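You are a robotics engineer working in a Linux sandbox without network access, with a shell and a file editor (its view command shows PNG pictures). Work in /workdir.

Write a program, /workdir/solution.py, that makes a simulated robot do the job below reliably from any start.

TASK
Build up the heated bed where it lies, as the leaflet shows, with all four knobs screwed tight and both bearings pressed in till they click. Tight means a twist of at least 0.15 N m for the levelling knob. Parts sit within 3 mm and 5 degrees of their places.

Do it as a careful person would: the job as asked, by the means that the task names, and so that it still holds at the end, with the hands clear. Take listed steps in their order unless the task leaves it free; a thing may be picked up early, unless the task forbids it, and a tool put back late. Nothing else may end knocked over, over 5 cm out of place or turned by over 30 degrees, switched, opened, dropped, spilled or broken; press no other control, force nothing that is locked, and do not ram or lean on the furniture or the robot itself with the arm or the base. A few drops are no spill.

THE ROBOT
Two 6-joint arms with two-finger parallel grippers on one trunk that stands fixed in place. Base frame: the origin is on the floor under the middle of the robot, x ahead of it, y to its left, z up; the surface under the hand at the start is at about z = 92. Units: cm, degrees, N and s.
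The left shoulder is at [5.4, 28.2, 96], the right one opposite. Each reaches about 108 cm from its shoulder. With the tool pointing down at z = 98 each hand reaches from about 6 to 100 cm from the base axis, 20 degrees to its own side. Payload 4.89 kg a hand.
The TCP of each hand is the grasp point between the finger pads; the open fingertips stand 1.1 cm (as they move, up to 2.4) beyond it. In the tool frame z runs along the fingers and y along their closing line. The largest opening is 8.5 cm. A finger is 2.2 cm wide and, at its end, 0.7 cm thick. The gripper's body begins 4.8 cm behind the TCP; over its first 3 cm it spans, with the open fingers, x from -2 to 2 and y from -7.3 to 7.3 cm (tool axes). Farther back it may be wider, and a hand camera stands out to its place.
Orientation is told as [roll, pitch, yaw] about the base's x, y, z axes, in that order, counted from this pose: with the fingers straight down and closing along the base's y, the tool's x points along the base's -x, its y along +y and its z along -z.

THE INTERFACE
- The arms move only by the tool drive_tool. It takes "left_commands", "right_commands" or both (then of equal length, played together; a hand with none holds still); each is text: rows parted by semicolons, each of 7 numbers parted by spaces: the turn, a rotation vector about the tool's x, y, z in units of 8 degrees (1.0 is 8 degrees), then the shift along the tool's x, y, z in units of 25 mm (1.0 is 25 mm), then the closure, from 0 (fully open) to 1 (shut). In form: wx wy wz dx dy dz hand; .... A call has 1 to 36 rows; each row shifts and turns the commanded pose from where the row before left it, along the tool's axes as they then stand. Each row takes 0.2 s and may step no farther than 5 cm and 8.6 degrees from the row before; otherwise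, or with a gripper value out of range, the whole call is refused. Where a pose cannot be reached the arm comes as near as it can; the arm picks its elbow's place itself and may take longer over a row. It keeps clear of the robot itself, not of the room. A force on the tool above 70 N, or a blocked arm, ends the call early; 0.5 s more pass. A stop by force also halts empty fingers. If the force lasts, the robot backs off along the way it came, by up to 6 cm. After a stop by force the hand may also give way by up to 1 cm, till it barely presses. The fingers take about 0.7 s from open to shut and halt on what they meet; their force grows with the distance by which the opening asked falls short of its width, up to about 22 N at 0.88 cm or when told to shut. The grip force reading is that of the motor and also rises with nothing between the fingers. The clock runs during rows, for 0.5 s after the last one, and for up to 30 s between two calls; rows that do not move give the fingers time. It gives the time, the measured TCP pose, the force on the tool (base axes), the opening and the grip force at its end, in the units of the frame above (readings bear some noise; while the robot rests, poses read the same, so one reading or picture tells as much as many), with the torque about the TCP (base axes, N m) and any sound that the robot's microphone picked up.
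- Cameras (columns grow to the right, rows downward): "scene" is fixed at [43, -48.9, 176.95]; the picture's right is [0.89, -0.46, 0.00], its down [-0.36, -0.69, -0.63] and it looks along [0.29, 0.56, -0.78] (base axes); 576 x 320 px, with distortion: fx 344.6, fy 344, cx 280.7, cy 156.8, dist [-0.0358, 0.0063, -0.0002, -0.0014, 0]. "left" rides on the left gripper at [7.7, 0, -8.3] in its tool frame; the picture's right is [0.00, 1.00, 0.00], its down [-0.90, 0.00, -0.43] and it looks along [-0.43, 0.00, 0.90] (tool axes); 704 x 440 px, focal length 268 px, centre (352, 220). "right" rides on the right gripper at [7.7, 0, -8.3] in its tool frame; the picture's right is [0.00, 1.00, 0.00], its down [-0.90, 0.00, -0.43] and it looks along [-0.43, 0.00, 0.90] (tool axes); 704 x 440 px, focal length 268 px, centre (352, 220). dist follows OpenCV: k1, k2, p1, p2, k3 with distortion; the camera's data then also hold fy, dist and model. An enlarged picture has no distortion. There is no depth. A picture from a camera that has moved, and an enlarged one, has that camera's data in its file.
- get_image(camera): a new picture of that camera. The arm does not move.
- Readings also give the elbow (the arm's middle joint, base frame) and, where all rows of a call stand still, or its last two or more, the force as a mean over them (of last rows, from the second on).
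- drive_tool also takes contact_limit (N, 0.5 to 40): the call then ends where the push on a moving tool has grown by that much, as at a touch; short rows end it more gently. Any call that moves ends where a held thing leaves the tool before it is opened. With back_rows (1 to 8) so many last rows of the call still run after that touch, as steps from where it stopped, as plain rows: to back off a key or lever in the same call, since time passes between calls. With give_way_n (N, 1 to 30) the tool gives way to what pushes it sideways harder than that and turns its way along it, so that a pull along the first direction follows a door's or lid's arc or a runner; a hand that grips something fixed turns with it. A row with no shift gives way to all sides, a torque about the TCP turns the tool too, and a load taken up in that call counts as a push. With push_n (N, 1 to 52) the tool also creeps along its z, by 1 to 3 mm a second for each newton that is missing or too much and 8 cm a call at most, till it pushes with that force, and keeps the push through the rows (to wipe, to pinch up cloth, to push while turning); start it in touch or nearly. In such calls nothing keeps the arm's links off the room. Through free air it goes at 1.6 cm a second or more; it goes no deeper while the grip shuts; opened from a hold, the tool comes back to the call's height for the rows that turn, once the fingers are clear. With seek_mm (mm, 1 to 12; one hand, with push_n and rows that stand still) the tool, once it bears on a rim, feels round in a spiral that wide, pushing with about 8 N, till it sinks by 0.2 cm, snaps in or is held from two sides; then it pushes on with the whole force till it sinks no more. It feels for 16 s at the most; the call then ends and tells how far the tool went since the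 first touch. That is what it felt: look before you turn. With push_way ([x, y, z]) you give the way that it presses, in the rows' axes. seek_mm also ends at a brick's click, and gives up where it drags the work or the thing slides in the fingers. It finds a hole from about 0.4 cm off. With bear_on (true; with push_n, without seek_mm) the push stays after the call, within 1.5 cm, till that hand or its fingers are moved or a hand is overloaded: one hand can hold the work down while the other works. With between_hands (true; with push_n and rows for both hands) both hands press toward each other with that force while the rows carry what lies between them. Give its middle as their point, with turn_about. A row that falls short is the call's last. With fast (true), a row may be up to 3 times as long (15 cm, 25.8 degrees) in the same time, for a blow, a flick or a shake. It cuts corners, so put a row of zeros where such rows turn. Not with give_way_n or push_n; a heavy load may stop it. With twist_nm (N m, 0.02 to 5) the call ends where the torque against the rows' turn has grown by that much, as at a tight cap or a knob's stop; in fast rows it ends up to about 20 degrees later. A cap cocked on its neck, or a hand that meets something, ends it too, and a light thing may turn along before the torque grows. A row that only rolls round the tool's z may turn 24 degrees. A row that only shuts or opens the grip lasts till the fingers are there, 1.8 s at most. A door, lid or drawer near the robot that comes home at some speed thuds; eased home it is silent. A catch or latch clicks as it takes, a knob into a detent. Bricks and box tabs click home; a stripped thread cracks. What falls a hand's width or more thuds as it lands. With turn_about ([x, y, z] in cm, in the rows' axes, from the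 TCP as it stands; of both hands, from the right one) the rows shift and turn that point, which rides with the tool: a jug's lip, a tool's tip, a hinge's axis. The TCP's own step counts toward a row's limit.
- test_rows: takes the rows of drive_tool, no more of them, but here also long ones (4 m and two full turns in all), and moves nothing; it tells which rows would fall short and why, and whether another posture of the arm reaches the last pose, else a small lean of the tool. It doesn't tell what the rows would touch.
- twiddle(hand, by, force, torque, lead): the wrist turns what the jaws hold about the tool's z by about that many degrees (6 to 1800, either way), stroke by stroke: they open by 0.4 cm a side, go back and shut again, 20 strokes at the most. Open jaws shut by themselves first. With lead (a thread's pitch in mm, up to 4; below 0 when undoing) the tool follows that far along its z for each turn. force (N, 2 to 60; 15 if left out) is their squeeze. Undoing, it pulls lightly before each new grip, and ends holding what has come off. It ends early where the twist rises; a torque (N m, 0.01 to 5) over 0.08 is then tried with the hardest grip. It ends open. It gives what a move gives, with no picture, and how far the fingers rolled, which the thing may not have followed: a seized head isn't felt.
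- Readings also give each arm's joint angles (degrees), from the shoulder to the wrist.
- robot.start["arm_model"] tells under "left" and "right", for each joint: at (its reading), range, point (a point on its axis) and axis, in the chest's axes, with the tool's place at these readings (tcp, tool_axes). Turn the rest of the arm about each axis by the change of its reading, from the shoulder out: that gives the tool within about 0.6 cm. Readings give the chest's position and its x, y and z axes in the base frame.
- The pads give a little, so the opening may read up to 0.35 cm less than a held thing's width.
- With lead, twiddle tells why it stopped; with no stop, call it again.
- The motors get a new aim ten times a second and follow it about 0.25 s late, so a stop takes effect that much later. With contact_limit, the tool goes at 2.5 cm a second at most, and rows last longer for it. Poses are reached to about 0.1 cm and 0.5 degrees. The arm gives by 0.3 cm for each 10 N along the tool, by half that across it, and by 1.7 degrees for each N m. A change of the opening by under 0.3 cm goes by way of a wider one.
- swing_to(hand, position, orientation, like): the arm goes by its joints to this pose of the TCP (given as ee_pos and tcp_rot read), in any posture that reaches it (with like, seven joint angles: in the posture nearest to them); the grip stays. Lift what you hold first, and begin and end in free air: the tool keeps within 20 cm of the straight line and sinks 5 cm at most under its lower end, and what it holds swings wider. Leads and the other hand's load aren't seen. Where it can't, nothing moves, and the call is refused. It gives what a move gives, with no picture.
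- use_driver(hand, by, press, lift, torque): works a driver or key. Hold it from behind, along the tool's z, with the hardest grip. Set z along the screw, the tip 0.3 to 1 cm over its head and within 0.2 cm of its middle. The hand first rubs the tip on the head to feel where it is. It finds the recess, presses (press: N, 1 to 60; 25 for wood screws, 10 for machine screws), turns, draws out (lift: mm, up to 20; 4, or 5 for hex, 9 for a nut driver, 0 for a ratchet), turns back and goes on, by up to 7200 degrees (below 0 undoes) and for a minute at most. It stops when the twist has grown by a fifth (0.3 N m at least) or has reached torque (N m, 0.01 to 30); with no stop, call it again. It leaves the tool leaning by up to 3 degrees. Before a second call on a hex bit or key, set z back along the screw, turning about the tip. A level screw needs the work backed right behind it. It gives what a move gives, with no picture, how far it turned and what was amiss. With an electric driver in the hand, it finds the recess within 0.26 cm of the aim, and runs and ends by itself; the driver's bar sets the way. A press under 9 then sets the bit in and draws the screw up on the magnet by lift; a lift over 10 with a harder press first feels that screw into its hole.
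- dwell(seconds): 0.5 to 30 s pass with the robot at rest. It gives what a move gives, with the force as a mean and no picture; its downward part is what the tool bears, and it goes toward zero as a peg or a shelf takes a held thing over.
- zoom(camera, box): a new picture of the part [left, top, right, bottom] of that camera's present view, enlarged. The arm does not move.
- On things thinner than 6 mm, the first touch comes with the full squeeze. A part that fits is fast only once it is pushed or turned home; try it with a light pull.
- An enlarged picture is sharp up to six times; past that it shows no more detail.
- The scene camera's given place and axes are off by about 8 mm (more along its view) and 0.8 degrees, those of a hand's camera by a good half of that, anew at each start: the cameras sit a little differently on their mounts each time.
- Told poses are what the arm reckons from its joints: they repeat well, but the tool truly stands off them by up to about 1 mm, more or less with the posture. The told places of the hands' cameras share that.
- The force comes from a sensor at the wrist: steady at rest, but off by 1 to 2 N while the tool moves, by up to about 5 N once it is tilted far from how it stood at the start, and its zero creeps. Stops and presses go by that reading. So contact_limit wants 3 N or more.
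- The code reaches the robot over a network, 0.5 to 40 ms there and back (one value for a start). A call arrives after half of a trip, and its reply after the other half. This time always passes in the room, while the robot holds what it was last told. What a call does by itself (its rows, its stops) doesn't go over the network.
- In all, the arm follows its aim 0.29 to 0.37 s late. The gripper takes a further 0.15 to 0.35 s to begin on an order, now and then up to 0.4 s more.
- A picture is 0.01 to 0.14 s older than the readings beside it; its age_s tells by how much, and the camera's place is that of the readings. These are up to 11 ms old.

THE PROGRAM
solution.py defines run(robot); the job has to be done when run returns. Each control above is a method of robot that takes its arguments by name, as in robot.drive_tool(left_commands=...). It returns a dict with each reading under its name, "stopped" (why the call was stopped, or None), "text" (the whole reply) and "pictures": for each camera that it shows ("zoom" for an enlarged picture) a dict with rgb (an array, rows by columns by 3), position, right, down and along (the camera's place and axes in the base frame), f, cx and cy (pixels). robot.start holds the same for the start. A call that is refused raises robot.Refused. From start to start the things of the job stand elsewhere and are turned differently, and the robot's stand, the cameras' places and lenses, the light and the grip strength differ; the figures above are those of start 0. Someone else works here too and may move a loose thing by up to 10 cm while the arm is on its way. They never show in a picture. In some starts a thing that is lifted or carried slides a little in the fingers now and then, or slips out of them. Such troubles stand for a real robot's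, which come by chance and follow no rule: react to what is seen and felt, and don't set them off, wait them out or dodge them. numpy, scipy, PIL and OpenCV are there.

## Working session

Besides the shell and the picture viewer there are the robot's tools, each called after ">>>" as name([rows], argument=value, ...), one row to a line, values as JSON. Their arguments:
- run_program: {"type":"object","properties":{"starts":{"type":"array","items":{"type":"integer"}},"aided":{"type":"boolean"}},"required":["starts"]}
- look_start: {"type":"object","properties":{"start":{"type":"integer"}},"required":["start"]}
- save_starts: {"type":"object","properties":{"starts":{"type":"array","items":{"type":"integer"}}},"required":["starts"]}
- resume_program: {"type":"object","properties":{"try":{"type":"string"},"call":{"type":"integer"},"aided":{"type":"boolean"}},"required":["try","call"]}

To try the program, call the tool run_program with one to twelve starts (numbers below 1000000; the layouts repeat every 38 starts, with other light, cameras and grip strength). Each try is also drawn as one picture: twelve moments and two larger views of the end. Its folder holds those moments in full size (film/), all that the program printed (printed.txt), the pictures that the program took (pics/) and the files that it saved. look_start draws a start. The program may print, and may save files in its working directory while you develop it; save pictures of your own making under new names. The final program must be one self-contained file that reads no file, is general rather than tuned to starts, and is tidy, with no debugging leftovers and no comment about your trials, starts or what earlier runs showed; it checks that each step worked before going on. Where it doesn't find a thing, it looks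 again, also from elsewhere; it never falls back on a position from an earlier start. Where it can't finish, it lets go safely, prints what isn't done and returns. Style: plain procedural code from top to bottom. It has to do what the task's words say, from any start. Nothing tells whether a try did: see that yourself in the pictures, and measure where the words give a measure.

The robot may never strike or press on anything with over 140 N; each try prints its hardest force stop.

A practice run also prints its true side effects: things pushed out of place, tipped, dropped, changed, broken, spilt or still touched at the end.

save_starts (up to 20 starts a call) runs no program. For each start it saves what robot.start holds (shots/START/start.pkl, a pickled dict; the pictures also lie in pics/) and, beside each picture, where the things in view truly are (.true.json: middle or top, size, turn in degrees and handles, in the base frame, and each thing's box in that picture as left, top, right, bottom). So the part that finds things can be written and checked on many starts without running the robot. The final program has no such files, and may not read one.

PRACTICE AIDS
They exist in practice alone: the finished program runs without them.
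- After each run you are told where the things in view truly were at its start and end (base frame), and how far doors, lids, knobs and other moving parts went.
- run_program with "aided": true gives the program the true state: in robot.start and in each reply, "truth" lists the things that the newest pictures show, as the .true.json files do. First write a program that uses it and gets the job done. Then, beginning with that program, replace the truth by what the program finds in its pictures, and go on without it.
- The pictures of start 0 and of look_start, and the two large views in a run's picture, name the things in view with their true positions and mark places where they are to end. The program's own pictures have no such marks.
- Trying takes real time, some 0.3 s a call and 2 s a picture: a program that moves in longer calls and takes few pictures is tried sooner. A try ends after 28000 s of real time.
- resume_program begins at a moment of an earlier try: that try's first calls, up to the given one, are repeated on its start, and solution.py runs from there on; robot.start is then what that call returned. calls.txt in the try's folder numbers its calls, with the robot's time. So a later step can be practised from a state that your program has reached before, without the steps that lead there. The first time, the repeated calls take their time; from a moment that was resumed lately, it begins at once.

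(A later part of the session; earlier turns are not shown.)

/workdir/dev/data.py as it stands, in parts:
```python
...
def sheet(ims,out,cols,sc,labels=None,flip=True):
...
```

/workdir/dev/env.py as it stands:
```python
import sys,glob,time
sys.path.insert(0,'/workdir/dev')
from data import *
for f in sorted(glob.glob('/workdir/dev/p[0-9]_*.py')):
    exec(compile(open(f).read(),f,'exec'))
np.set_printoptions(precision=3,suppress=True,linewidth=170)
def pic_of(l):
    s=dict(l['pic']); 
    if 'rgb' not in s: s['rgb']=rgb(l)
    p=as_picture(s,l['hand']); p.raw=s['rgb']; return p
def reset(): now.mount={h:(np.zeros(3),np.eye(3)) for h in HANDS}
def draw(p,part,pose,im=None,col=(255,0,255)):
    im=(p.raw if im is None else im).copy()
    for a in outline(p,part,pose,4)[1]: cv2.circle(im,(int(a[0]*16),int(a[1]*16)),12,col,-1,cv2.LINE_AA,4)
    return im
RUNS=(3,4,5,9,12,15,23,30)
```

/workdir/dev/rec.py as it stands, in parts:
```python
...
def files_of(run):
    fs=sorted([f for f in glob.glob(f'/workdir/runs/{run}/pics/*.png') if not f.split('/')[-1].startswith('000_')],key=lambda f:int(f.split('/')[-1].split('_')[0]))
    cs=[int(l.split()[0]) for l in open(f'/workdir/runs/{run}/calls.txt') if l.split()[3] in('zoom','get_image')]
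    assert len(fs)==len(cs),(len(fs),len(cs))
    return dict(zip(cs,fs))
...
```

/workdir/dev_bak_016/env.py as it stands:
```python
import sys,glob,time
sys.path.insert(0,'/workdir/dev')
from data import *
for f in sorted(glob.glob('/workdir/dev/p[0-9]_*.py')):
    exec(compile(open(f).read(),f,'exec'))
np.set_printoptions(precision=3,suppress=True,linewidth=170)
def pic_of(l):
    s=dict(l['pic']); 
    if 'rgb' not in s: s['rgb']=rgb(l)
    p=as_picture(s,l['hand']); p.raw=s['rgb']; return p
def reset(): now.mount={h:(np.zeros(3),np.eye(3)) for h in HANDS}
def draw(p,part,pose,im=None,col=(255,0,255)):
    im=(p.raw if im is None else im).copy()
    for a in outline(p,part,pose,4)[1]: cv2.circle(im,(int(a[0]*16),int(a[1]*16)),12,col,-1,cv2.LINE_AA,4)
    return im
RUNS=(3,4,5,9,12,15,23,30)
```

>>> run_program(starts=[114,115,116,117,118,119,120,121,122,123,124,125])

```text
start 114: the program ran to its end; ended at 1052 s after 647 calls; force stops 0; side effects: none; picture: runs/019_start114/film.png
truly, at the start (base frame, cm): cable bracket middle [68.0, 42.3, 93.7], turned 107.0 degrees; short spacer middle [87.4, -21.7, 93.6], turned 119.0 degrees; long spacer middle [82.2, -2.2, 93.8], turned -17.0 degrees; long spacer middle [78.2, -5.9, 93.8], turned -29.0 degrees; long spacer middle [102.2, -22.0, 92.9], turned -150.0 degrees; carriage plate middle [82.3, 29.0, 93.9], turned -86.0 degrees; levelling knob middle [66.7, 9.7, 93.6], turned -54.0 degrees; levelling knob middle [70.4, -29.1, 92.7], turned 60.0 degrees; levelling knob middle [67.3, -6.6, 93.6], turned -53.0 degrees; levelling knob middle [66.0, 1.8, 93.6], turned -140.0 degrees; linear bearing middle [77.2, 41.0, 93.6], turned -90.0 degrees; linear bearing middle [84.2, 41.0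, 93.6], turned -90.0 degrees
truly, at the end (base frame, cm): cable bracket middle [85.7, 15.3, 94.0], turned -91.0 degrees; short spacer middle [84.6, 15.3, 94.3], turned 129.0 degrees; long spacer middle [73.3, 4.5, 94.1], turned -6.0 degrees; long spacer middle [73.6, 15.5, 94.1], turned -25.0 degrees; long spacer middle [84.4, 4.3, 94.1], turned -153.0 degrees; carriage plate middle [79.0, 9.9, 96.0], turned -92.0 degrees; levelling knob middle [73.6, 15.5, 96.0], turned -71.0 degrees; levelling knob middle [84.4, 4.3, 96.0], turned 64.0 degrees; levelling knob middle [73.4, 4.5, 96.0], turned -100.0 degrees; levelling knob middle [84.6, 15.3, 96.0], turned 174.0 degrees; linear bearing middle [82.1, 9.8, 96.1], turned -92.0 degrees; linear bearing middle [75.9, 10.0, 96.1], turned -92.0 degrees
The bed is built up: four knobs tight, both bearings clicked in.

start 115: the program ran to its end; ended at 1419 s after 910 calls; force stops 0; side effects: none; picture: runs/019_start115/film.png
truly, at the start (base frame, cm): cable bracket middle [96.0, 8.1, 93.7], turned 71.0 degrees; short spacer middle [79.4, -27.6, 93.6], turned 47.0 degrees; long spacer middle [71.3, -6.2, 93.8], turned -143.0 degrees; long spacer middle [70.8, -34.2, 93.8], turned 71.0 degrees; long spacer middle [65.9, -21.0, 92.9], turned 162.0 degrees; carriage plate middle [71.2, 19.2, 93.9], turned -77.0 degrees; levelling knob middle [70.2, -40.6, 92.7], turned 135.0 degrees; levelling knob middle [81.9, -19.2, 93.6], turned -168.0 degrees; levelling knob middle [72.4, -18.8, 93.6], turned 68.0 degrees; levelling knob middle [86.7, -32.4, 93.6], turned 76.0 degrees; linear bearing middle [82.2, 31.0, 93.6], turned -90.0 degrees; linear bearing middle [89.2, 31.0, 93.6], turned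 -90.0 degrees
truly, at the end (base frame, cm): cable bracket middle [91.4, 5.2, 94.0], turned -93.0 degrees; short spacer middle [90.3, 5.2, 94.3], turned 59.0 degrees; long spacer middle [79.2, 5.5, 94.1], turned -130.0 degrees; long spacer middle [89.9, -5.8, 94.1], turned 94.0 degrees; long spacer middle [78.9, -5.5, 94.1], turned 164.0 degrees; carriage plate middle [84.5, -0.2, 96.0], turned -92.0 degrees; levelling knob middle [90.2, 5.2, 96.0], turned 152.0 degrees; levelling knob middle [78.9, -5.5, 96.0], turned 164.0 degrees; levelling knob middle [79.2, 5.5, 96.0], turned 69.0 degrees; levelling knob middle [89.9, -5.8, 96.0], turned 107.0 degrees; linear bearing middle [81.4, -0.1, 96.1], turned -92.0 degrees; linear bearing middle [87.6, -0.2, 96.1], turned -92.0 degrees
Setback: the levelling knob is not in the fingers.
The bed is built up: four knobs tight, both bearings clicked in.

start 116: the program ran to its end; ended at 1350 s after 929 calls; force stops 0; side effects: none; picture: runs/019_start116/film.png
truly, at the start (base frame, cm): cable bracket middle [80.1, -9.1, 93.7], turned 21.0 degrees; short spacer middle [96.7, -22.3, 93.6], turned -23.0 degrees; long spacer middle [84.8, -11.8, 93.8], turned 115.0 degrees; long spacer middle [72.9, 8.8, 93.8], turned 22.0 degrees; long spacer middle [70.9, -20.9, 93.8], turned 162.0 degrees; carriage plate middle [86.0, 22.4, 93.9], turned 82.0 degrees; levelling knob middle [69.9, -26.2, 93.6], turned -149.0 degrees; levelling knob middle [73.3, -13.4, 93.6], turned 159.0 degrees; levelling knob middle [86.2, -27.1, 93.6], turned -26.0 degrees; levelling knob middle [71.5, -34.6, 92.7], turned 164.0 degrees; linear bearing middle [82.2, 36.0, 93.6], turned -90.0 degrees; linear bearing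 middle [89.2, 36.0, 93.6], turned -90.0 degrees
truly, at the end (base frame, cm): cable bracket middle [91.2, 10.3, 94.0], turned -91.0 degrees; short spacer middle [90.0, 10.4, 94.3], turned -20.0 degrees; long spacer middle [78.7, -0.3, 94.1], turned 112.0 degrees; long spacer middle [79.0, 10.7, 94.1], turned 28.0 degrees; long spacer middle [89.7, -0.5, 94.1], turned 177.0 degrees; carriage plate middle [84.4, 5.0, 96.0], turned 89.0 degrees; levelling knob middle [90.0, 10.4, 96.0], turned 178.0 degrees; levelling knob middle [78.7, -0.3, 96.0], turned 121.0 degrees; levelling knob middle [79.0, 10.7, 96.0], turned -12.0 degrees; levelling knob middle [89.7, -0.6, 96.0], turned 177.0 degrees; linear bearing middle [81.3, 5.1, 96.1], turned -91.0 degrees; linear bearing middle [87.5, 5.0, 96.1], turned -91.0 degrees
Setback: the short spacer has moved.
The bed is built up: four knobs tight, both bearings clicked in.

start 117: the program ran to its end; ended at 1078 s after 644 calls; force stops 0; side effects: none; picture: runs/019_start117/film.png
truly, at the start (base frame, cm): cable bracket middle [58.3, 8.3, 92.8], turned 179.0 degrees; short spacer middle [74.7, -11.2, 93.6], turned -34.0 degrees; long spacer middle [87.7, -23.2, 93.8], turned -71.0 degrees; long spacer middle [70.3, -5.3, 93.8], turned 103.0 degrees; long spacer middle [57.9, -12.7, 92.9], turned 125.0 degrees; carriage plate middle [59.7, 30.1, 93.9], turned -133.0 degrees; levelling knob middle [68.5, -19.8, 93.6], turned -67.0 degrees; levelling knob middle [81.1, -3.4, 93.6], turned -58.0 degrees; levelling knob middle [62.8, -9.0, 93.6], turned 7.0 degrees; levelling knob middle [75.0, -20.5, 93.6], turned -40.0 degrees; linear bearing middle [72.2, 41.0, 93.6], turned -90.0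 degrees; linear bearing middle [79.2, 41.0, 93.6], turned -90.0 degrees; heated bed middle [74.3, 10.0, 94.5], turned -90.0 degrees; bed kit board middle [74.3, 10.0, 92.6], turned -90.0 degrees
truly, at the end (base frame, cm): cable bracket middle [81.1, 15.4, 94.0], turned -92.0 degrees; short spacer middle [79.9, 15.4, 94.3], turned -12.0 degrees; long spacer middle [69.0, 15.5, 94.1], turned -48.0 degrees; long spacer middle [79.6, 4.3, 94.1], turned 113.0 degrees; long spacer middle [68.6, 4.6, 94.1], turned 114.0 degrees; carriage plate middle [74.3, 10.0, 96.0], turned -91.0 degrees; levelling knob middle [79.9, 15.3, 96.0], turned -98.0 degrees; levelling knob middle [68.7, 4.6, 96.0], turned -99.0 degrees; levelling knob middle [68.9, 15.6, 96.0], turned 6.0 degrees; levelling knob middle [79.7, 4.3, 96.0], turned -51.0 degrees; linear bearing middle [77.4, 9.9, 96.1], turned -92.0 degrees; linear bearing middle [71.2, 10.1, 96.1], turned -91.0 degrees
Setback: the cable bracket is not in the fingers.
Setback: the long spacer has moved.
The bed is built up: four knobs tight, both bearings clicked in.

start 118: the program ran to its end; ended at 1417 s after 925 calls; force stops 0; side effects: none; picture: runs/019_start118/film.png
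truly, at the start (base frame, cm): cable bracket middle [66.6, -3.0, 92.8], turned -99.0 degrees; short spacer middle [91.5, -16.1, 93.6], turned -175.0 degrees; long spacer middle [75.1, -41.6, 92.8], turned 0.0 degrees; long spacer middle [68.2, -28.9, 92.9], turned 19.0 degrees; long spacer middle [95.3, -36.9, 93.8], turned -5.0 degrees; carriage plate middle [70.5, 15.7, 93.9], turned -118.0 degrees; levelling knob middle [69.1, 2.4, 93.3], turned -71.0 degrees; levelling knob middle [76.5, -23.1, 93.6], turned -78.0 degrees; levelling knob middle [68.0, -21.0, 92.7], turned -151.0 degrees; levelling knob middle [84.3, -41.0, 92.9], turned -17.0 degrees; linear bearing middle [82.2, 26.0, 93.6], turned -90.0 degrees; linear bearing middle [89.2, 26.0, 93.6], turned -90.0 degrees
truly, at the end (base frame, cm): cable bracket middle [90.9, 0.4, 94.0], turned -91.0 degrees; short spacer middle [89.8, 0.4, 94.3], turned -179.0 degrees; long spacer middle [78.8, 0.6, 94.1], turned 63.0 degrees; long spacer middle [78.5, -10.5, 94.1], turned 32.0 degrees; long spacer middle [89.5, -10.6, 94.1], turned 20.0 degrees; carriage plate middle [84.2, -5.1, 96.0], turned -91.0 degrees; levelling knob middle [78.8, 0.6, 96.0], turned -83.0 degrees; levelling knob middle [78.5, -10.4, 96.0], turned -104.0 degrees; levelling knob middle [89.5, -10.7, 96.0], turned -158.0 degrees; levelling knob middle [89.8, 0.3, 96.0], turned 99.0 degrees; linear bearing middle [81.1, -5.0, 96.1], turned -91.0 degrees; linear bearing middle [87.3, -5.1, 96.1], turned -92.0 degrees
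The bed is built up: four knobs tight, both bearings clicked in.

start 119: the program ran to its end; ended at 1130 s after 743 calls; force stops 0; side effects: none; picture: runs/019_start119/film.png
truly, at the start (base frame, cm): cable bracket middle [81.4, 30.9, 93.5], turned -15.0 degrees; short spacer middle [68.0, -29.2, 93.6], turned -111.0 degrees; long spacer middle [89.0, -26.8, 93.8], turned -130.0 degrees; long spacer middle [90.9, -37.0, 93.8], turned 76.0 degrees; long spacer middle [67.9, -44.2, 92.9], turned 12.0 degrees; carriage plate middle [82.3, 14.0, 93.9], turned -86.0 degrees; levelling knob middle [84.0, -38.6, 93.6], turned 162.0 degrees; levelling knob middle [65.5, -18.2, 93.6], turned -96.0 degrees; levelling knob middle [72.0, -17.4, 93.6], turned 0.0 degrees; levelling knob middle [79.2, -31.4, 93.6], turned 115.0 degrees; linear bearing middle [77.2, 26.0, 93.6], turned -90.0 degrees; linear bearing middle [84.2, 26.0, 93.6], turned -90.0 degrees
truly, at the end (base frame, cm): cable bracket middle [86.1, 0.4, 94.0], turned -92.0 degrees; short spacer middle [85.0, 0.5, 94.3], turned -116.0 degrees; long spacer middle [73.7, -10.3, 94.1], turned -116.0 degrees; long spacer middle [74.0, 0.6, 94.1], turned 88.0 degrees; long spacer middle [84.7, -10.5, 94.1], turned 34.0 degrees; carriage plate middle [79.3, -4.9, 96.0], turned -91.0 degrees; levelling knob middle [85.0, 0.4, 96.0], turned 173.0 degrees; levelling knob middle [73.7, -10.3, 96.0], turned -132.0 degrees; levelling knob middle [74.0, 0.7, 96.0], turned -24.0 degrees; levelling knob middle [84.7, -10.6, 96.0], turned 119.0 degrees; linear bearing middle [76.2, -4.9, 96.1], turned -92.0 degrees; linear bearing middle [82.4, -5.0, 96.1], turned -91.0 degrees
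The bed is built up: four knobs tight, both bearings clicked in.

start 120: the program ran to its end; ended at 1029 s after 644 calls; force stops 0; side effects: none; picture: runs/019_start120/film.png
truly, at the start (base frame, cm): cable bracket middle [65.5, -15.5, 93.7], turned -109.0 degrees; short spacer middle [80.3, -23.4, 93.6], turned 175.0 degrees; long spacer middle [91.4, -22.6, 93.8], turned 160.0 degrees; long spacer middle [84.3, -14.1, 93.8], turned 18.0 degrees; long spacer middle [76.0, -21.2, 93.8], turned -179.0 degrees; carriage plate middle [82.3, 19.0, 93.9], turned -86.0 degrees; levelling knob middle [77.1, -27.9, 93.6], turned 46.0 degrees; levelling knob middle [89.1, -34.6, 93.6], turned -114.0 degrees; levelling knob middle [68.1, -23.8, 93.6], turned -12.0 degrees; levelling knob middle [74.4, -39.1, 92.7], turned -77.0 degrees; linear bearing middle [77.2, 31.0, 93.6], turned -90.0 degrees; linear bearing middle [84.2, 31.0, 93.6], turned -90.0 degrees
truly, at the end (base frame, cm): cable bracket middle [86.1, 5.3, 94.0], turned -91.0 degrees; short spacer middle [84.9, 5.3, 94.3], turned -171.0 degrees; long spacer middle [84.6, -5.6, 94.1], turned 173.0 degrees; long spacer middle [73.6, -5.4, 94.1], turned 29.0 degrees; long spacer middle [73.9, 5.6, 94.1], turned -150.0 degrees; carriage plate middle [79.3, 0.0, 96.0], turned -92.0 degrees; levelling knob middle [73.9, 5.6, 96.0], turned 43.0 degrees; levelling knob middle [84.6, -5.7, 96.0], turned -123.0 degrees; levelling knob middle [73.6, -5.4, 96.0], turned -38.0 degrees; levelling knob middle [84.9, 5.3, 96.0], turned -45.0 degrees; linear bearing middle [76.2, 0.0, 96.1], turned -92.0 degrees; linear bearing middle [82.4, -0.1, 96.1], turned -91.0 degrees
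The bed is built up: four knobs tight, both bearings clicked in.

start 121: the program ran to its end; ended at 1173 s after 716 calls; force stops 0; side effects: none; picture: runs/019_start121/film.png
truly, at the start (base frame, cm): cable bracket middle [86.7, 13.3, 93.7], turned 6.0 degrees; short spacer middle [87.3, -22.0, 93.6], turned -5.0 degrees; long spacer middle [84.9, -36.4, 93.8], turned -142.0 degrees; long spacer middle [55.5, -2.6, 92.9], turned -49.0 degrees; long spacer middle [58.6, -6.9, 92.8], turned 92.0 degrees; carriage plate middle [77.3, 14.0, 93.9], turned -86.0 degrees; levelling knob middle [71.5, -39.5, 93.6], turned 68.0 degrees; levelling knob middle [81.4, -30.9, 93.6], turned 127.0 degrees; levelling knob middle [61.4, -32.3, 93.6], turned 56.0 degrees; levelling knob middle [76.7, -23.9, 93.6], turned 39.0 degrees; linear bearing middle [72.2, 26.0, 93.6], turned -90.0 degrees; linear bearing middle [79.2, 26.0, 93.6], turned -90.0 degrees; heated bed middle [74.3, -5.0, 94.5], turned -90.0 degrees; bed kit board middle [74.3, -5.0, 92.6], turned -90.0 degrees
truly, at the end (base frame, cm): cable bracket middle [80.9, 0.2, 94.0], turned -91.0 degrees; short spacer middle [79.7, 0.3, 94.3], turned -16.0 degrees; long spacer middle [68.6, 0.4, 94.1], turned -110.0 degrees; long spacer middle [79.5, -10.7, 94.1], turned -59.0 degrees; long spacer middle [68.5, -10.5, 94.1], turned 130.0 degrees; carriage plate middle [74.1, -5.2, 96.0], turned -91.0 degrees; levelling knob middle [79.7, 0.3, 96.0], turned 61.0 degrees; levelling knob middle [68.5, -10.5, 96.0], turned 115.0 degrees; levelling knob middle [79.5, -10.7, 96.0], turned 70.0 degrees; levelling knob middle [68.7, 0.5, 96.0], turned 39.0 degrees; linear bearing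 middle [71.0, -5.1, 96.1], turned -91.0 degrees; linear bearing middle [77.2, -5.2, 96.1], turned -91.0 degrees
Setback: the cable bracket has moved.
The bed is built up: four knobs tight, both bearings clicked in.

start 122: the program ran to its end; ended at 1388 s after 926 calls; force stops 0; side effects: none; picture: runs/019_start122/film.png
truly, at the start (base frame, cm): cable bracket middle [65.4, 7.6, 92.8], turned 19.0 degrees; short spacer middle [71.0, 0.2, 93.6], turned 73.0 degrees; long spacer middle [67.7, -15.7, 92.9], turned -52.0 degrees; long spacer middle [74.5, 16.8, 93.8], turned 82.0 degrees; long spacer middle [96.4, -17.3, 93.8], turned -94.0 degrees; carriage plate middle [70.0, 25.8, 93.9], turned -179.0 degrees; levelling knob middle [66.3, -4.5, 92.7], turned -9.0 degrees; levelling knob middle [80.0, -33.1, 93.6], turned -180.0 degrees; levelling knob middle [92.9, -34.0, 93.6], turned -69.0 degrees; levelling knob middle [71.1, -26.6, 93.6], turned 107.0 degrees; linear bearing middle [82.2, 31.0, 93.6], turned -90.0 degrees; linear bearing middle [89.2, 31.0, 93.6], turned -90.0 degrees
truly, at the end (base frame, cm): cable bracket middle [91.0, 5.3, 94.0], turned -91.0 degrees; short spacer middle [89.9, 5.4, 94.3], turned 103.0 degrees; long spacer middle [78.6, -5.4, 94.1], turned -45.0 degrees; long spacer middle [78.9, 5.6, 94.1], turned 71.0 degrees; long spacer middle [89.7, -5.7, 94.1], turned -89.0 degrees; carriage plate middle [84.3, -0.1, 96.0], turned -92.0 degrees; levelling knob middle [78.7, -5.4, 96.0], turned -54.0 degrees; levelling knob middle [89.7, -5.7, 96.0], turned -164.0 degrees; levelling knob middle [89.9, 5.3, 96.0], turned -55.0 degrees; levelling knob middle [78.9, 5.6, 96.0], turned 106.0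 degrees; linear bearing middle [87.4, -0.2, 96.1], turned -92.0 degrees; linear bearing middle [81.2, 0.0, 96.1], turned -92.0 degrees
Setback: the cable bracket is not in the fingers.
The bed is built up: four knobs tight, both bearings clicked in.

start 123: the program ran to its end; ended at 1076 s after 660 calls; force stops 0; side effects: none; picture: runs/019_start123/film.png
truly, at the start (base frame, cm): cable bracket middle [61.9, 9.1, 92.8], turned 17.0 degrees; short spacer middle [68.1, 3.5, 93.6], turned 25.0 degrees; long spacer middle [72.0, -15.2, 93.8], turned -104.0 degrees; long spacer middle [63.4, 1.8, 92.8], turned 89.0 degrees; long spacer middle [91.4, 2.8, 93.8], turned -60.0 degrees; carriage plate middle [77.4, 18.0, 93.9], turned -167.0 degrees; levelling knob middle [85.6, -23.5, 93.6], turned 154.0 degrees; levelling knob middle [85.1, -29.8, 93.6], turned -24.0 degrees; levelling knob middle [66.8, -16.8, 93.6], turned -85.0 degrees; levelling knob middle [84.9, -43.2, 92.9], turned 152.0 degrees; linear bearing middle [77.2, 31.0, 93.6], turned -90.0 degrees; linear bearing middle [84.2, 31.0, 93.6], turned -90.0 degrees; heated bed middle [79.3, 0.0, 94.5], turned -90.0 degrees; bed kit board middle [79.3, 0.0, 92.6], turned -90.0 degrees
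truly, at the end (base frame, cm): cable bracket middle [86.1, 5.3, 94.0], turned -92.0 degrees; short spacer middle [84.9, 5.4, 94.3], turned 43.0 degrees; long spacer middle [84.6, -5.6, 94.1], turned -105.0 degrees; long spacer middle [73.6, -5.4, 94.1], turned -76.0 degrees; long spacer middle [73.9, 5.6, 94.1], turned -46.0 degrees; carriage plate middle [79.3, -0.1, 96.0], turned -91.0 degrees; levelling knob middle [73.9, 5.6, 96.0], turned 143.0 degrees; levelling knob middle [84.6, -5.7, 96.0], turned -22.0 degrees; levelling knob middle [73.6, -5.4, 96.0], turned -117.0 degrees; levelling knob middle [84.9, 5.3, 96.0], turned -167.0 degrees; linear bearing middle [76.2, 0.0, 96.1], turned -92.0 degrees; linear bearing middle [82.4, -0.1, 96.1], turned -91.0 degrees
The bed is built up: four knobs tight, both bearings clicked in.

start 124: the program ran to its end; ended at 1404 s after 915 calls; force stops 0; side effects: none; picture: runs/019_start124/film.png
truly, at the start (base frame, cm): cable bracket middle [72.8, -10.0, 93.7], turned 81.0 degrees; short spacer middle [64.4, -30.4, 92.7], turned -56.0 degrees; long spacer middle [66.9, 17.3, 92.9], turned -1.0 degrees; long spacer middle [73.6, 16.9, 93.8], turned -42.0 degrees; long spacer middle [91.4, -22.7, 93.8], turned -65.0 degrees; carriage plate middle [70.1, 34.0, 93.9], turned -31.0 degrees; levelling knob middle [84.6, -32.5, 92.7], turned -131.0 degrees; levelling knob middle [68.9, -4.3, 93.2], turned 62.0 degrees; levelling knob middle [88.0, -13.6, 93.6], turned -26.0 degrees; levelling knob middle [71.6, -19.9, 93.6], turned 17.0 degrees; linear bearing middle [82.2, 36.0, 93.6], turned -90.0 degrees; linear bearing middle [89.2, 36.0, 93.6], turned -90.0 degrees
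truly, at the end (base frame, cm): cable bracket middle [91.2, 10.3, 94.0], turned -92.0 degrees; short spacer middle [90.1, 10.3, 94.3], turned -11.0 degrees; long spacer middle [78.8, -0.4, 94.1], turned -2.0 degrees; long spacer middle [79.0, 10.6, 94.1], turned -34.0 degrees; long spacer middle [89.7, -0.7, 94.1], turned -43.0 degrees; carriage plate middle [84.5, 5.0, 96.0], turned -92.0 degrees; levelling knob middle [89.8, -0.6, 96.0], turned -58.0 degrees; levelling knob middle [78.8, -0.4, 96.0], turned 31.0 degrees; levelling knob middle [79.0, 10.6, 96.0], turned -29.0 degrees; levelling knob middle [90.0, 10.4, 96.0], turned -33.0 degrees; linear bearing middle [81.4, 5.1, 96.1], turned -92.0 degrees; linear bearing middle [87.6, 4.9, 96.1], turned -92.0 degrees
The bed is built up: four knobs tight, both bearings clicked in.

start 125: the program ran to its end; ended at 1621 s after 1250 calls; force stops 0; side effects: none; picture: runs/019_start125/film.png
truly, at the start (base frame, cm): cable bracket middle [57.9, -1.7, 93.7], turned -115.0 degrees; short spacer middle [80.6, 0.3, 93.6], turned -54.0 degrees; long spacer middle [60.4, -27.5, 93.8], turned -95.0 degrees; long spacer middle [50.7, -3.8, 92.9], turned 4.0 degrees; long spacer middle [59.2, 12.8, 93.8], turned 31.0 degrees; carriage plate middle [72.3, 19.0, 93.9], turned -86.0 degrees; levelling knob middle [77.5, -13.9, 93.6], turned 36.0 degrees; levelling knob middle [55.1, -30.8, 93.6], turned -4.0 degrees; levelling knob middle [76.1, -21.2, 93.6], turned -84.0 degrees; levelling knob middle [55.2, -13.1, 93.6], turned -46.0 degrees; linear bearing middle [67.2, 31.0, 93.6], turned -90.0 degrees; linear bearing middle [74.2, 31.0, 93.6], turned -90.0 degrees; heated bed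 middle [69.3, 0.0, 94.5], turned -90.0 degrees; bed kit board middle [69.3, 0.0, 92.6], turned -90.0 degrees
truly, at the end (base frame, cm): cable bracket middle [58.2, -1.5, 93.7], turned -132.0 degrees; short spacer middle [80.6, 0.3, 93.6], turned -54.0 degrees; long spacer middle [60.4, -27.5, 93.8], turned -95.0 degrees; long spacer middle [50.7, -3.8, 92.9], turned 4.0 degrees; long spacer middle [59.2, 12.8, 93.8], turned 31.0 degrees; carriage plate middle [72.3, 19.0, 93.9], turned -86.0 degrees; levelling knob middle [77.5, -13.9, 93.6], turned 36.0 degrees; levelling knob middle [55.1, -30.8, 93.6], turned -4.0 degrees; levelling knob middle [76.1, -21.2, 93.6], turned -84.0 degrees; levelling knob middle [55.2, -13.1, 93.6], turned -46.0 degrees; linear bearing middle [67.2, 31.0, 93.6], turned -90.0 degrees; linear bearing middle [74.2, 31.0, 93.6], turned -90.0 degrees
Setback: no loose cable bracket was found.
Setback: the cable bracket has moved.
Setback: the cable bracket has moved.
Setback: the cable bracket is not in the fingers.
Setback: the cable bracket would not lie well.
Setback: no hand can take the cable bracket as it lies.
Setback: no loose cable bracket was found.
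Setback: no hand can take the cable bracket as it lies.
Stopped: no hand can take the cable bracket as it lies. Not fitted: cable bracket, short spacer, long spacer, long spacer, long spacer, carriage plate, levelling knob, levelling knob, levelling knob, levelling knob, linear bearing, linear bearing.
```

```bash
cd /workdir; ls runs/019_start125/pics | wc -l; head -60 runs/019_start125/calls.txt | cut -c1-150; cat dev/mont.py | head -20
```

```text
1788
1 2.2 s drive_tool
2 4.3 s drive_tool
3 4.3 s get_image
4 4.3 s zoom
5 6.2 s drive_tool
6 6.2 s get_image
7 6.3 s zoom
8 10.5 s drive_tool
9 10.6 s zoom
10 14.0 s drive_tool
11 14.1 s zoom
12 17.5 s drive_tool
13 17.5 s zoom
14 21.0 s drive_tool
15 21.0 s zoom
16 24.7 s drive_tool
17 27.7 s drive_tool
18 27.7 s get_image
19 27.8 s zoom
20 30.4 s drive_tool
21 30.5 s zoom
22 33.9 s drive_tool
23 33.9 s zoom
24 37.4 s drive_tool
25 37.4 s zoom
26 40.9 s drive_tool
27 40.9 s zoom
28 43.9 s drive_tool
29 43.9 s get_image
30 43.9 s zoom
31 44.4 s zoom
32 44.6 s zoom
33 44.8 s zoom
34 45.0 s zoom
35 45.2 s zoom
36 45.4 s zoom
37 45.5 s zoom
38 45.7 s zoom
39 46.0 s zoom
40 46.9 s zoom
41 48.0 s zoom
42 49.2 s zoom
43 49.8 s zoom
44 50.8 s zoom
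45 51.3 s zoom
46 51.9 s zoom
47 55.0 s drive_tool
48 55.0 s get_image
49 55.3 s zoom
50 55.8 s zoom
51 56.8 s zoom
52 57.7 s zoom
53 58.2 s zoom
54 59.0 s zoom
55 59.9 s zoom
56 60.8 s zoom
57 61.4 s zoom
58 62.1 s zoom
59 65.1 s drive_tool
60 68.1 s drive_tool
import sys
from PIL import Image
# mont.py out cols scale rot files...
out,cols,sc,rot=sys.argv[1],int(sys.argv[2]),float(sys.argv[3]),int(sys.argv[4])
ims=[Image.open(f).convert('RGB').rotate(rot,expand=True) for f in sys.argv[5:]]
w=int(max(i.width for i in ims)*sc);h=int(max(i.height for i in ims)*sc)
W=Image.new('RGB',(w*cols,h*((len(ims)+cols-1)//cols)))
for k,i in enumerate(ims): W.paste(i.resize((int(i.width*sc),int(i.height*sc)),Image.LANCZOS),((k%cols)*w,(k//cols)*h))
W.save(out)
```

View /workdir/runs/019_start125/film.png

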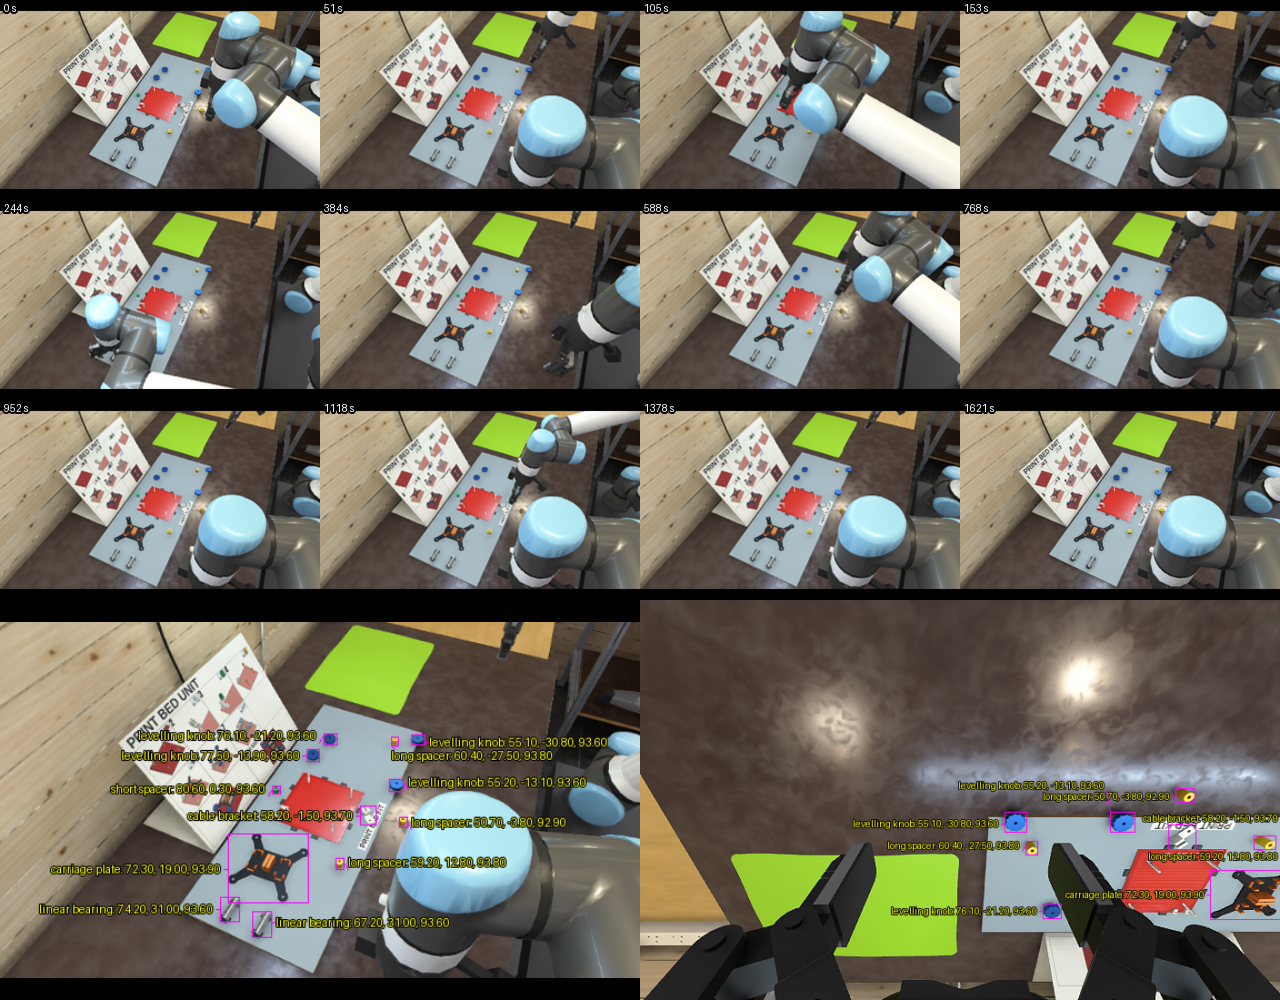

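```bash
cd /workdir; cat dev/rec.py dev/whole.py dev/show.py; grep -n "get_image\|drive_tool" runs/019_start125/calls.txt | sed -n 14,140p | awk '{printf "%s:%s ", $1, substr($4,1,1)}' | sed 's/[0-9]*:\([0-9]*\):/\1/g'; ls runs/019_start125/pics | head -5
```

```text
exec(open('/workdir/dev/env.py').read())
import os
K={p.name:p for p in PARTS+(BED,)}
def note(*a): pass
def record(*a): pass
def load_log(run):
    L=pickle.load(open(f'/workdir/runs/{run}/log.pkl','rb'))
    for l in L: l['run']=run
    return L
@functools.lru_cache(None)
def files_of(run):
    fs=sorted([f for f in glob.glob(f'/workdir/runs/{run}/pics/*.png') if not f.split('/')[-1].startswith('000_')],key=lambda f:int(f.split('/')[-1].split('_')[0]))
    cs=[int(l.split()[0]) for l in open(f'/workdir/runs/{run}/calls.txt') if l.split()[3] in('zoom','get_image')]
    assert len(fs)==len(cs),(len(fs),len(cs))
    return dict(zip(cs,fs))
def pics_of(l):
    now.mount=l['mount']; out=[]
    for call,hand,shot in l['pics']:
        f=[files_of(l['run'])[call]]
        s=dict(shot); s['rgb']=np.ascontiguousarray(cv2.imread(f[0])[...,::-1]); p=as_picture(s,hand); p.raw=s['rgb']; p.call=call; out.append(p)
    out[-1].hidden=covered(out[-1],fingers(l['tool'],l['width']-0.1))
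    return out
exec(open('/workdir/dev/t_why.py').read().split("if __name__")[0])
import json
def shot_of(run,call):
    f=files_of(run)[call]; s=json.load(open(f[:-4]+'.json')); s['rgb']=np.ascontiguousarray(cv2.imread(f)[...,::-1])
    hand='left' if s['position'][1]>now.bed[0][1] else 'right'
    for h in HANDS:
        if h in f: hand=h
    p=as_picture(s,hand); p.raw=s['rgb']; p.call=call
    st=pickle.load(open(f"/workdir/shots/{int(run.split('start')[1])%38}/start.pkl",'rb')); now.reading=st
    eye=compose(inverse(tool_pose(hand)),as_picture(st['pictures'][hand],hand).told)
    p.hidden=covered(p,fingers(compose(p.told,inverse(eye)),8.4)); return p
def lookouts_of(run):
    return [int(l.split()[0]) for l in open(f'/workdir/runs/{run}/calls.txt') if l.split()[3]=='get_image']
# show.py out run:call[:tag] ...
exec(open('/workdir/dev/rec.py').read())
ims=[];labels=[]
for a in sys.argv[2:]:
    run,call,*tag=a.split(':'); L=load_log(run)
    ls=[l for l in L if l['pics'][-1][0]==int(call) and (not tag or l['tag']==tag[0])]
    l=ls[0]
    for p in pics_of(l):
        im=p.raw
        if l['ref'] is not None: im=draw(p,K[l['part']],l['ref'],im,(0,255,0))
        ims.append(draw(p,K[l['part']],l['pose'],im)); labels.append(f"{run[-6:]} {p.call} {l['tag']} {l['score']:.2f}")
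sheet(ims,sys.argv[1],2 if len(ims)<=4 else 3,1.0 if len(ims)<=4 else .7,labels)
22d 24d 26d 28d 29g 47d 48g 59d 60d 61g 70d 72d 74d 76d 77g 80d 82d 84d 86d 87g 97d 99d 101d 103d 104d 105g 116d 117g 128d 129d 130g 141d 142g 153d 155d 157d 159d 161d 163d 165d 167d 169d 171d 173d 175d 177d 179d 181d 183d 185d 187d 189d 190d 192d 194d 196d 197g 208d 209g 220d 221d 222g 233d 234g 245d 247d 249d 251d 253d 255d 257d 259d 261d 262d 264d 266d 268d 270d 272d 274d 276d 278d 280d 281g 290d 291g 302d 303g 314d 315g 325d 326d 327g 338d 339g 350d 351g 362d 363g 374d 376d 378d 380d 382d 384d 386d 388d 389d 391d 393d 395d 397d 398d 400d 402d 404d 405d 407d 408d 409d 410d 411d 412d 413d 415d 417d 418d 000_left.json
000_left.png
000_right.json
000_right.png
000_scene.json
```

```bash
cd /workdir; cat > /tmp/sh.py <<'E'
exec(open('/workdir/dev/rec.py').read())
run=sys.argv[1]; F=files_of(run); cs=[int(a) for a in sys.argv[4:]]
cs=[c for c in cs if c in F]
sheet([np.ascontiguousarray(cv2.imread(F[c])[...,::-1]) for c in cs],'tmp_a.png',int(sys.argv[2]),float(sys.argv[3]),[str(c) for c in cs])
E
python /tmp/sh.py 019_start125 4 0.5 29 40 41 42 43 44 45 46 48 49 50 51 61 62 63 64 71 73 75 77
```

```text
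(no output)
```

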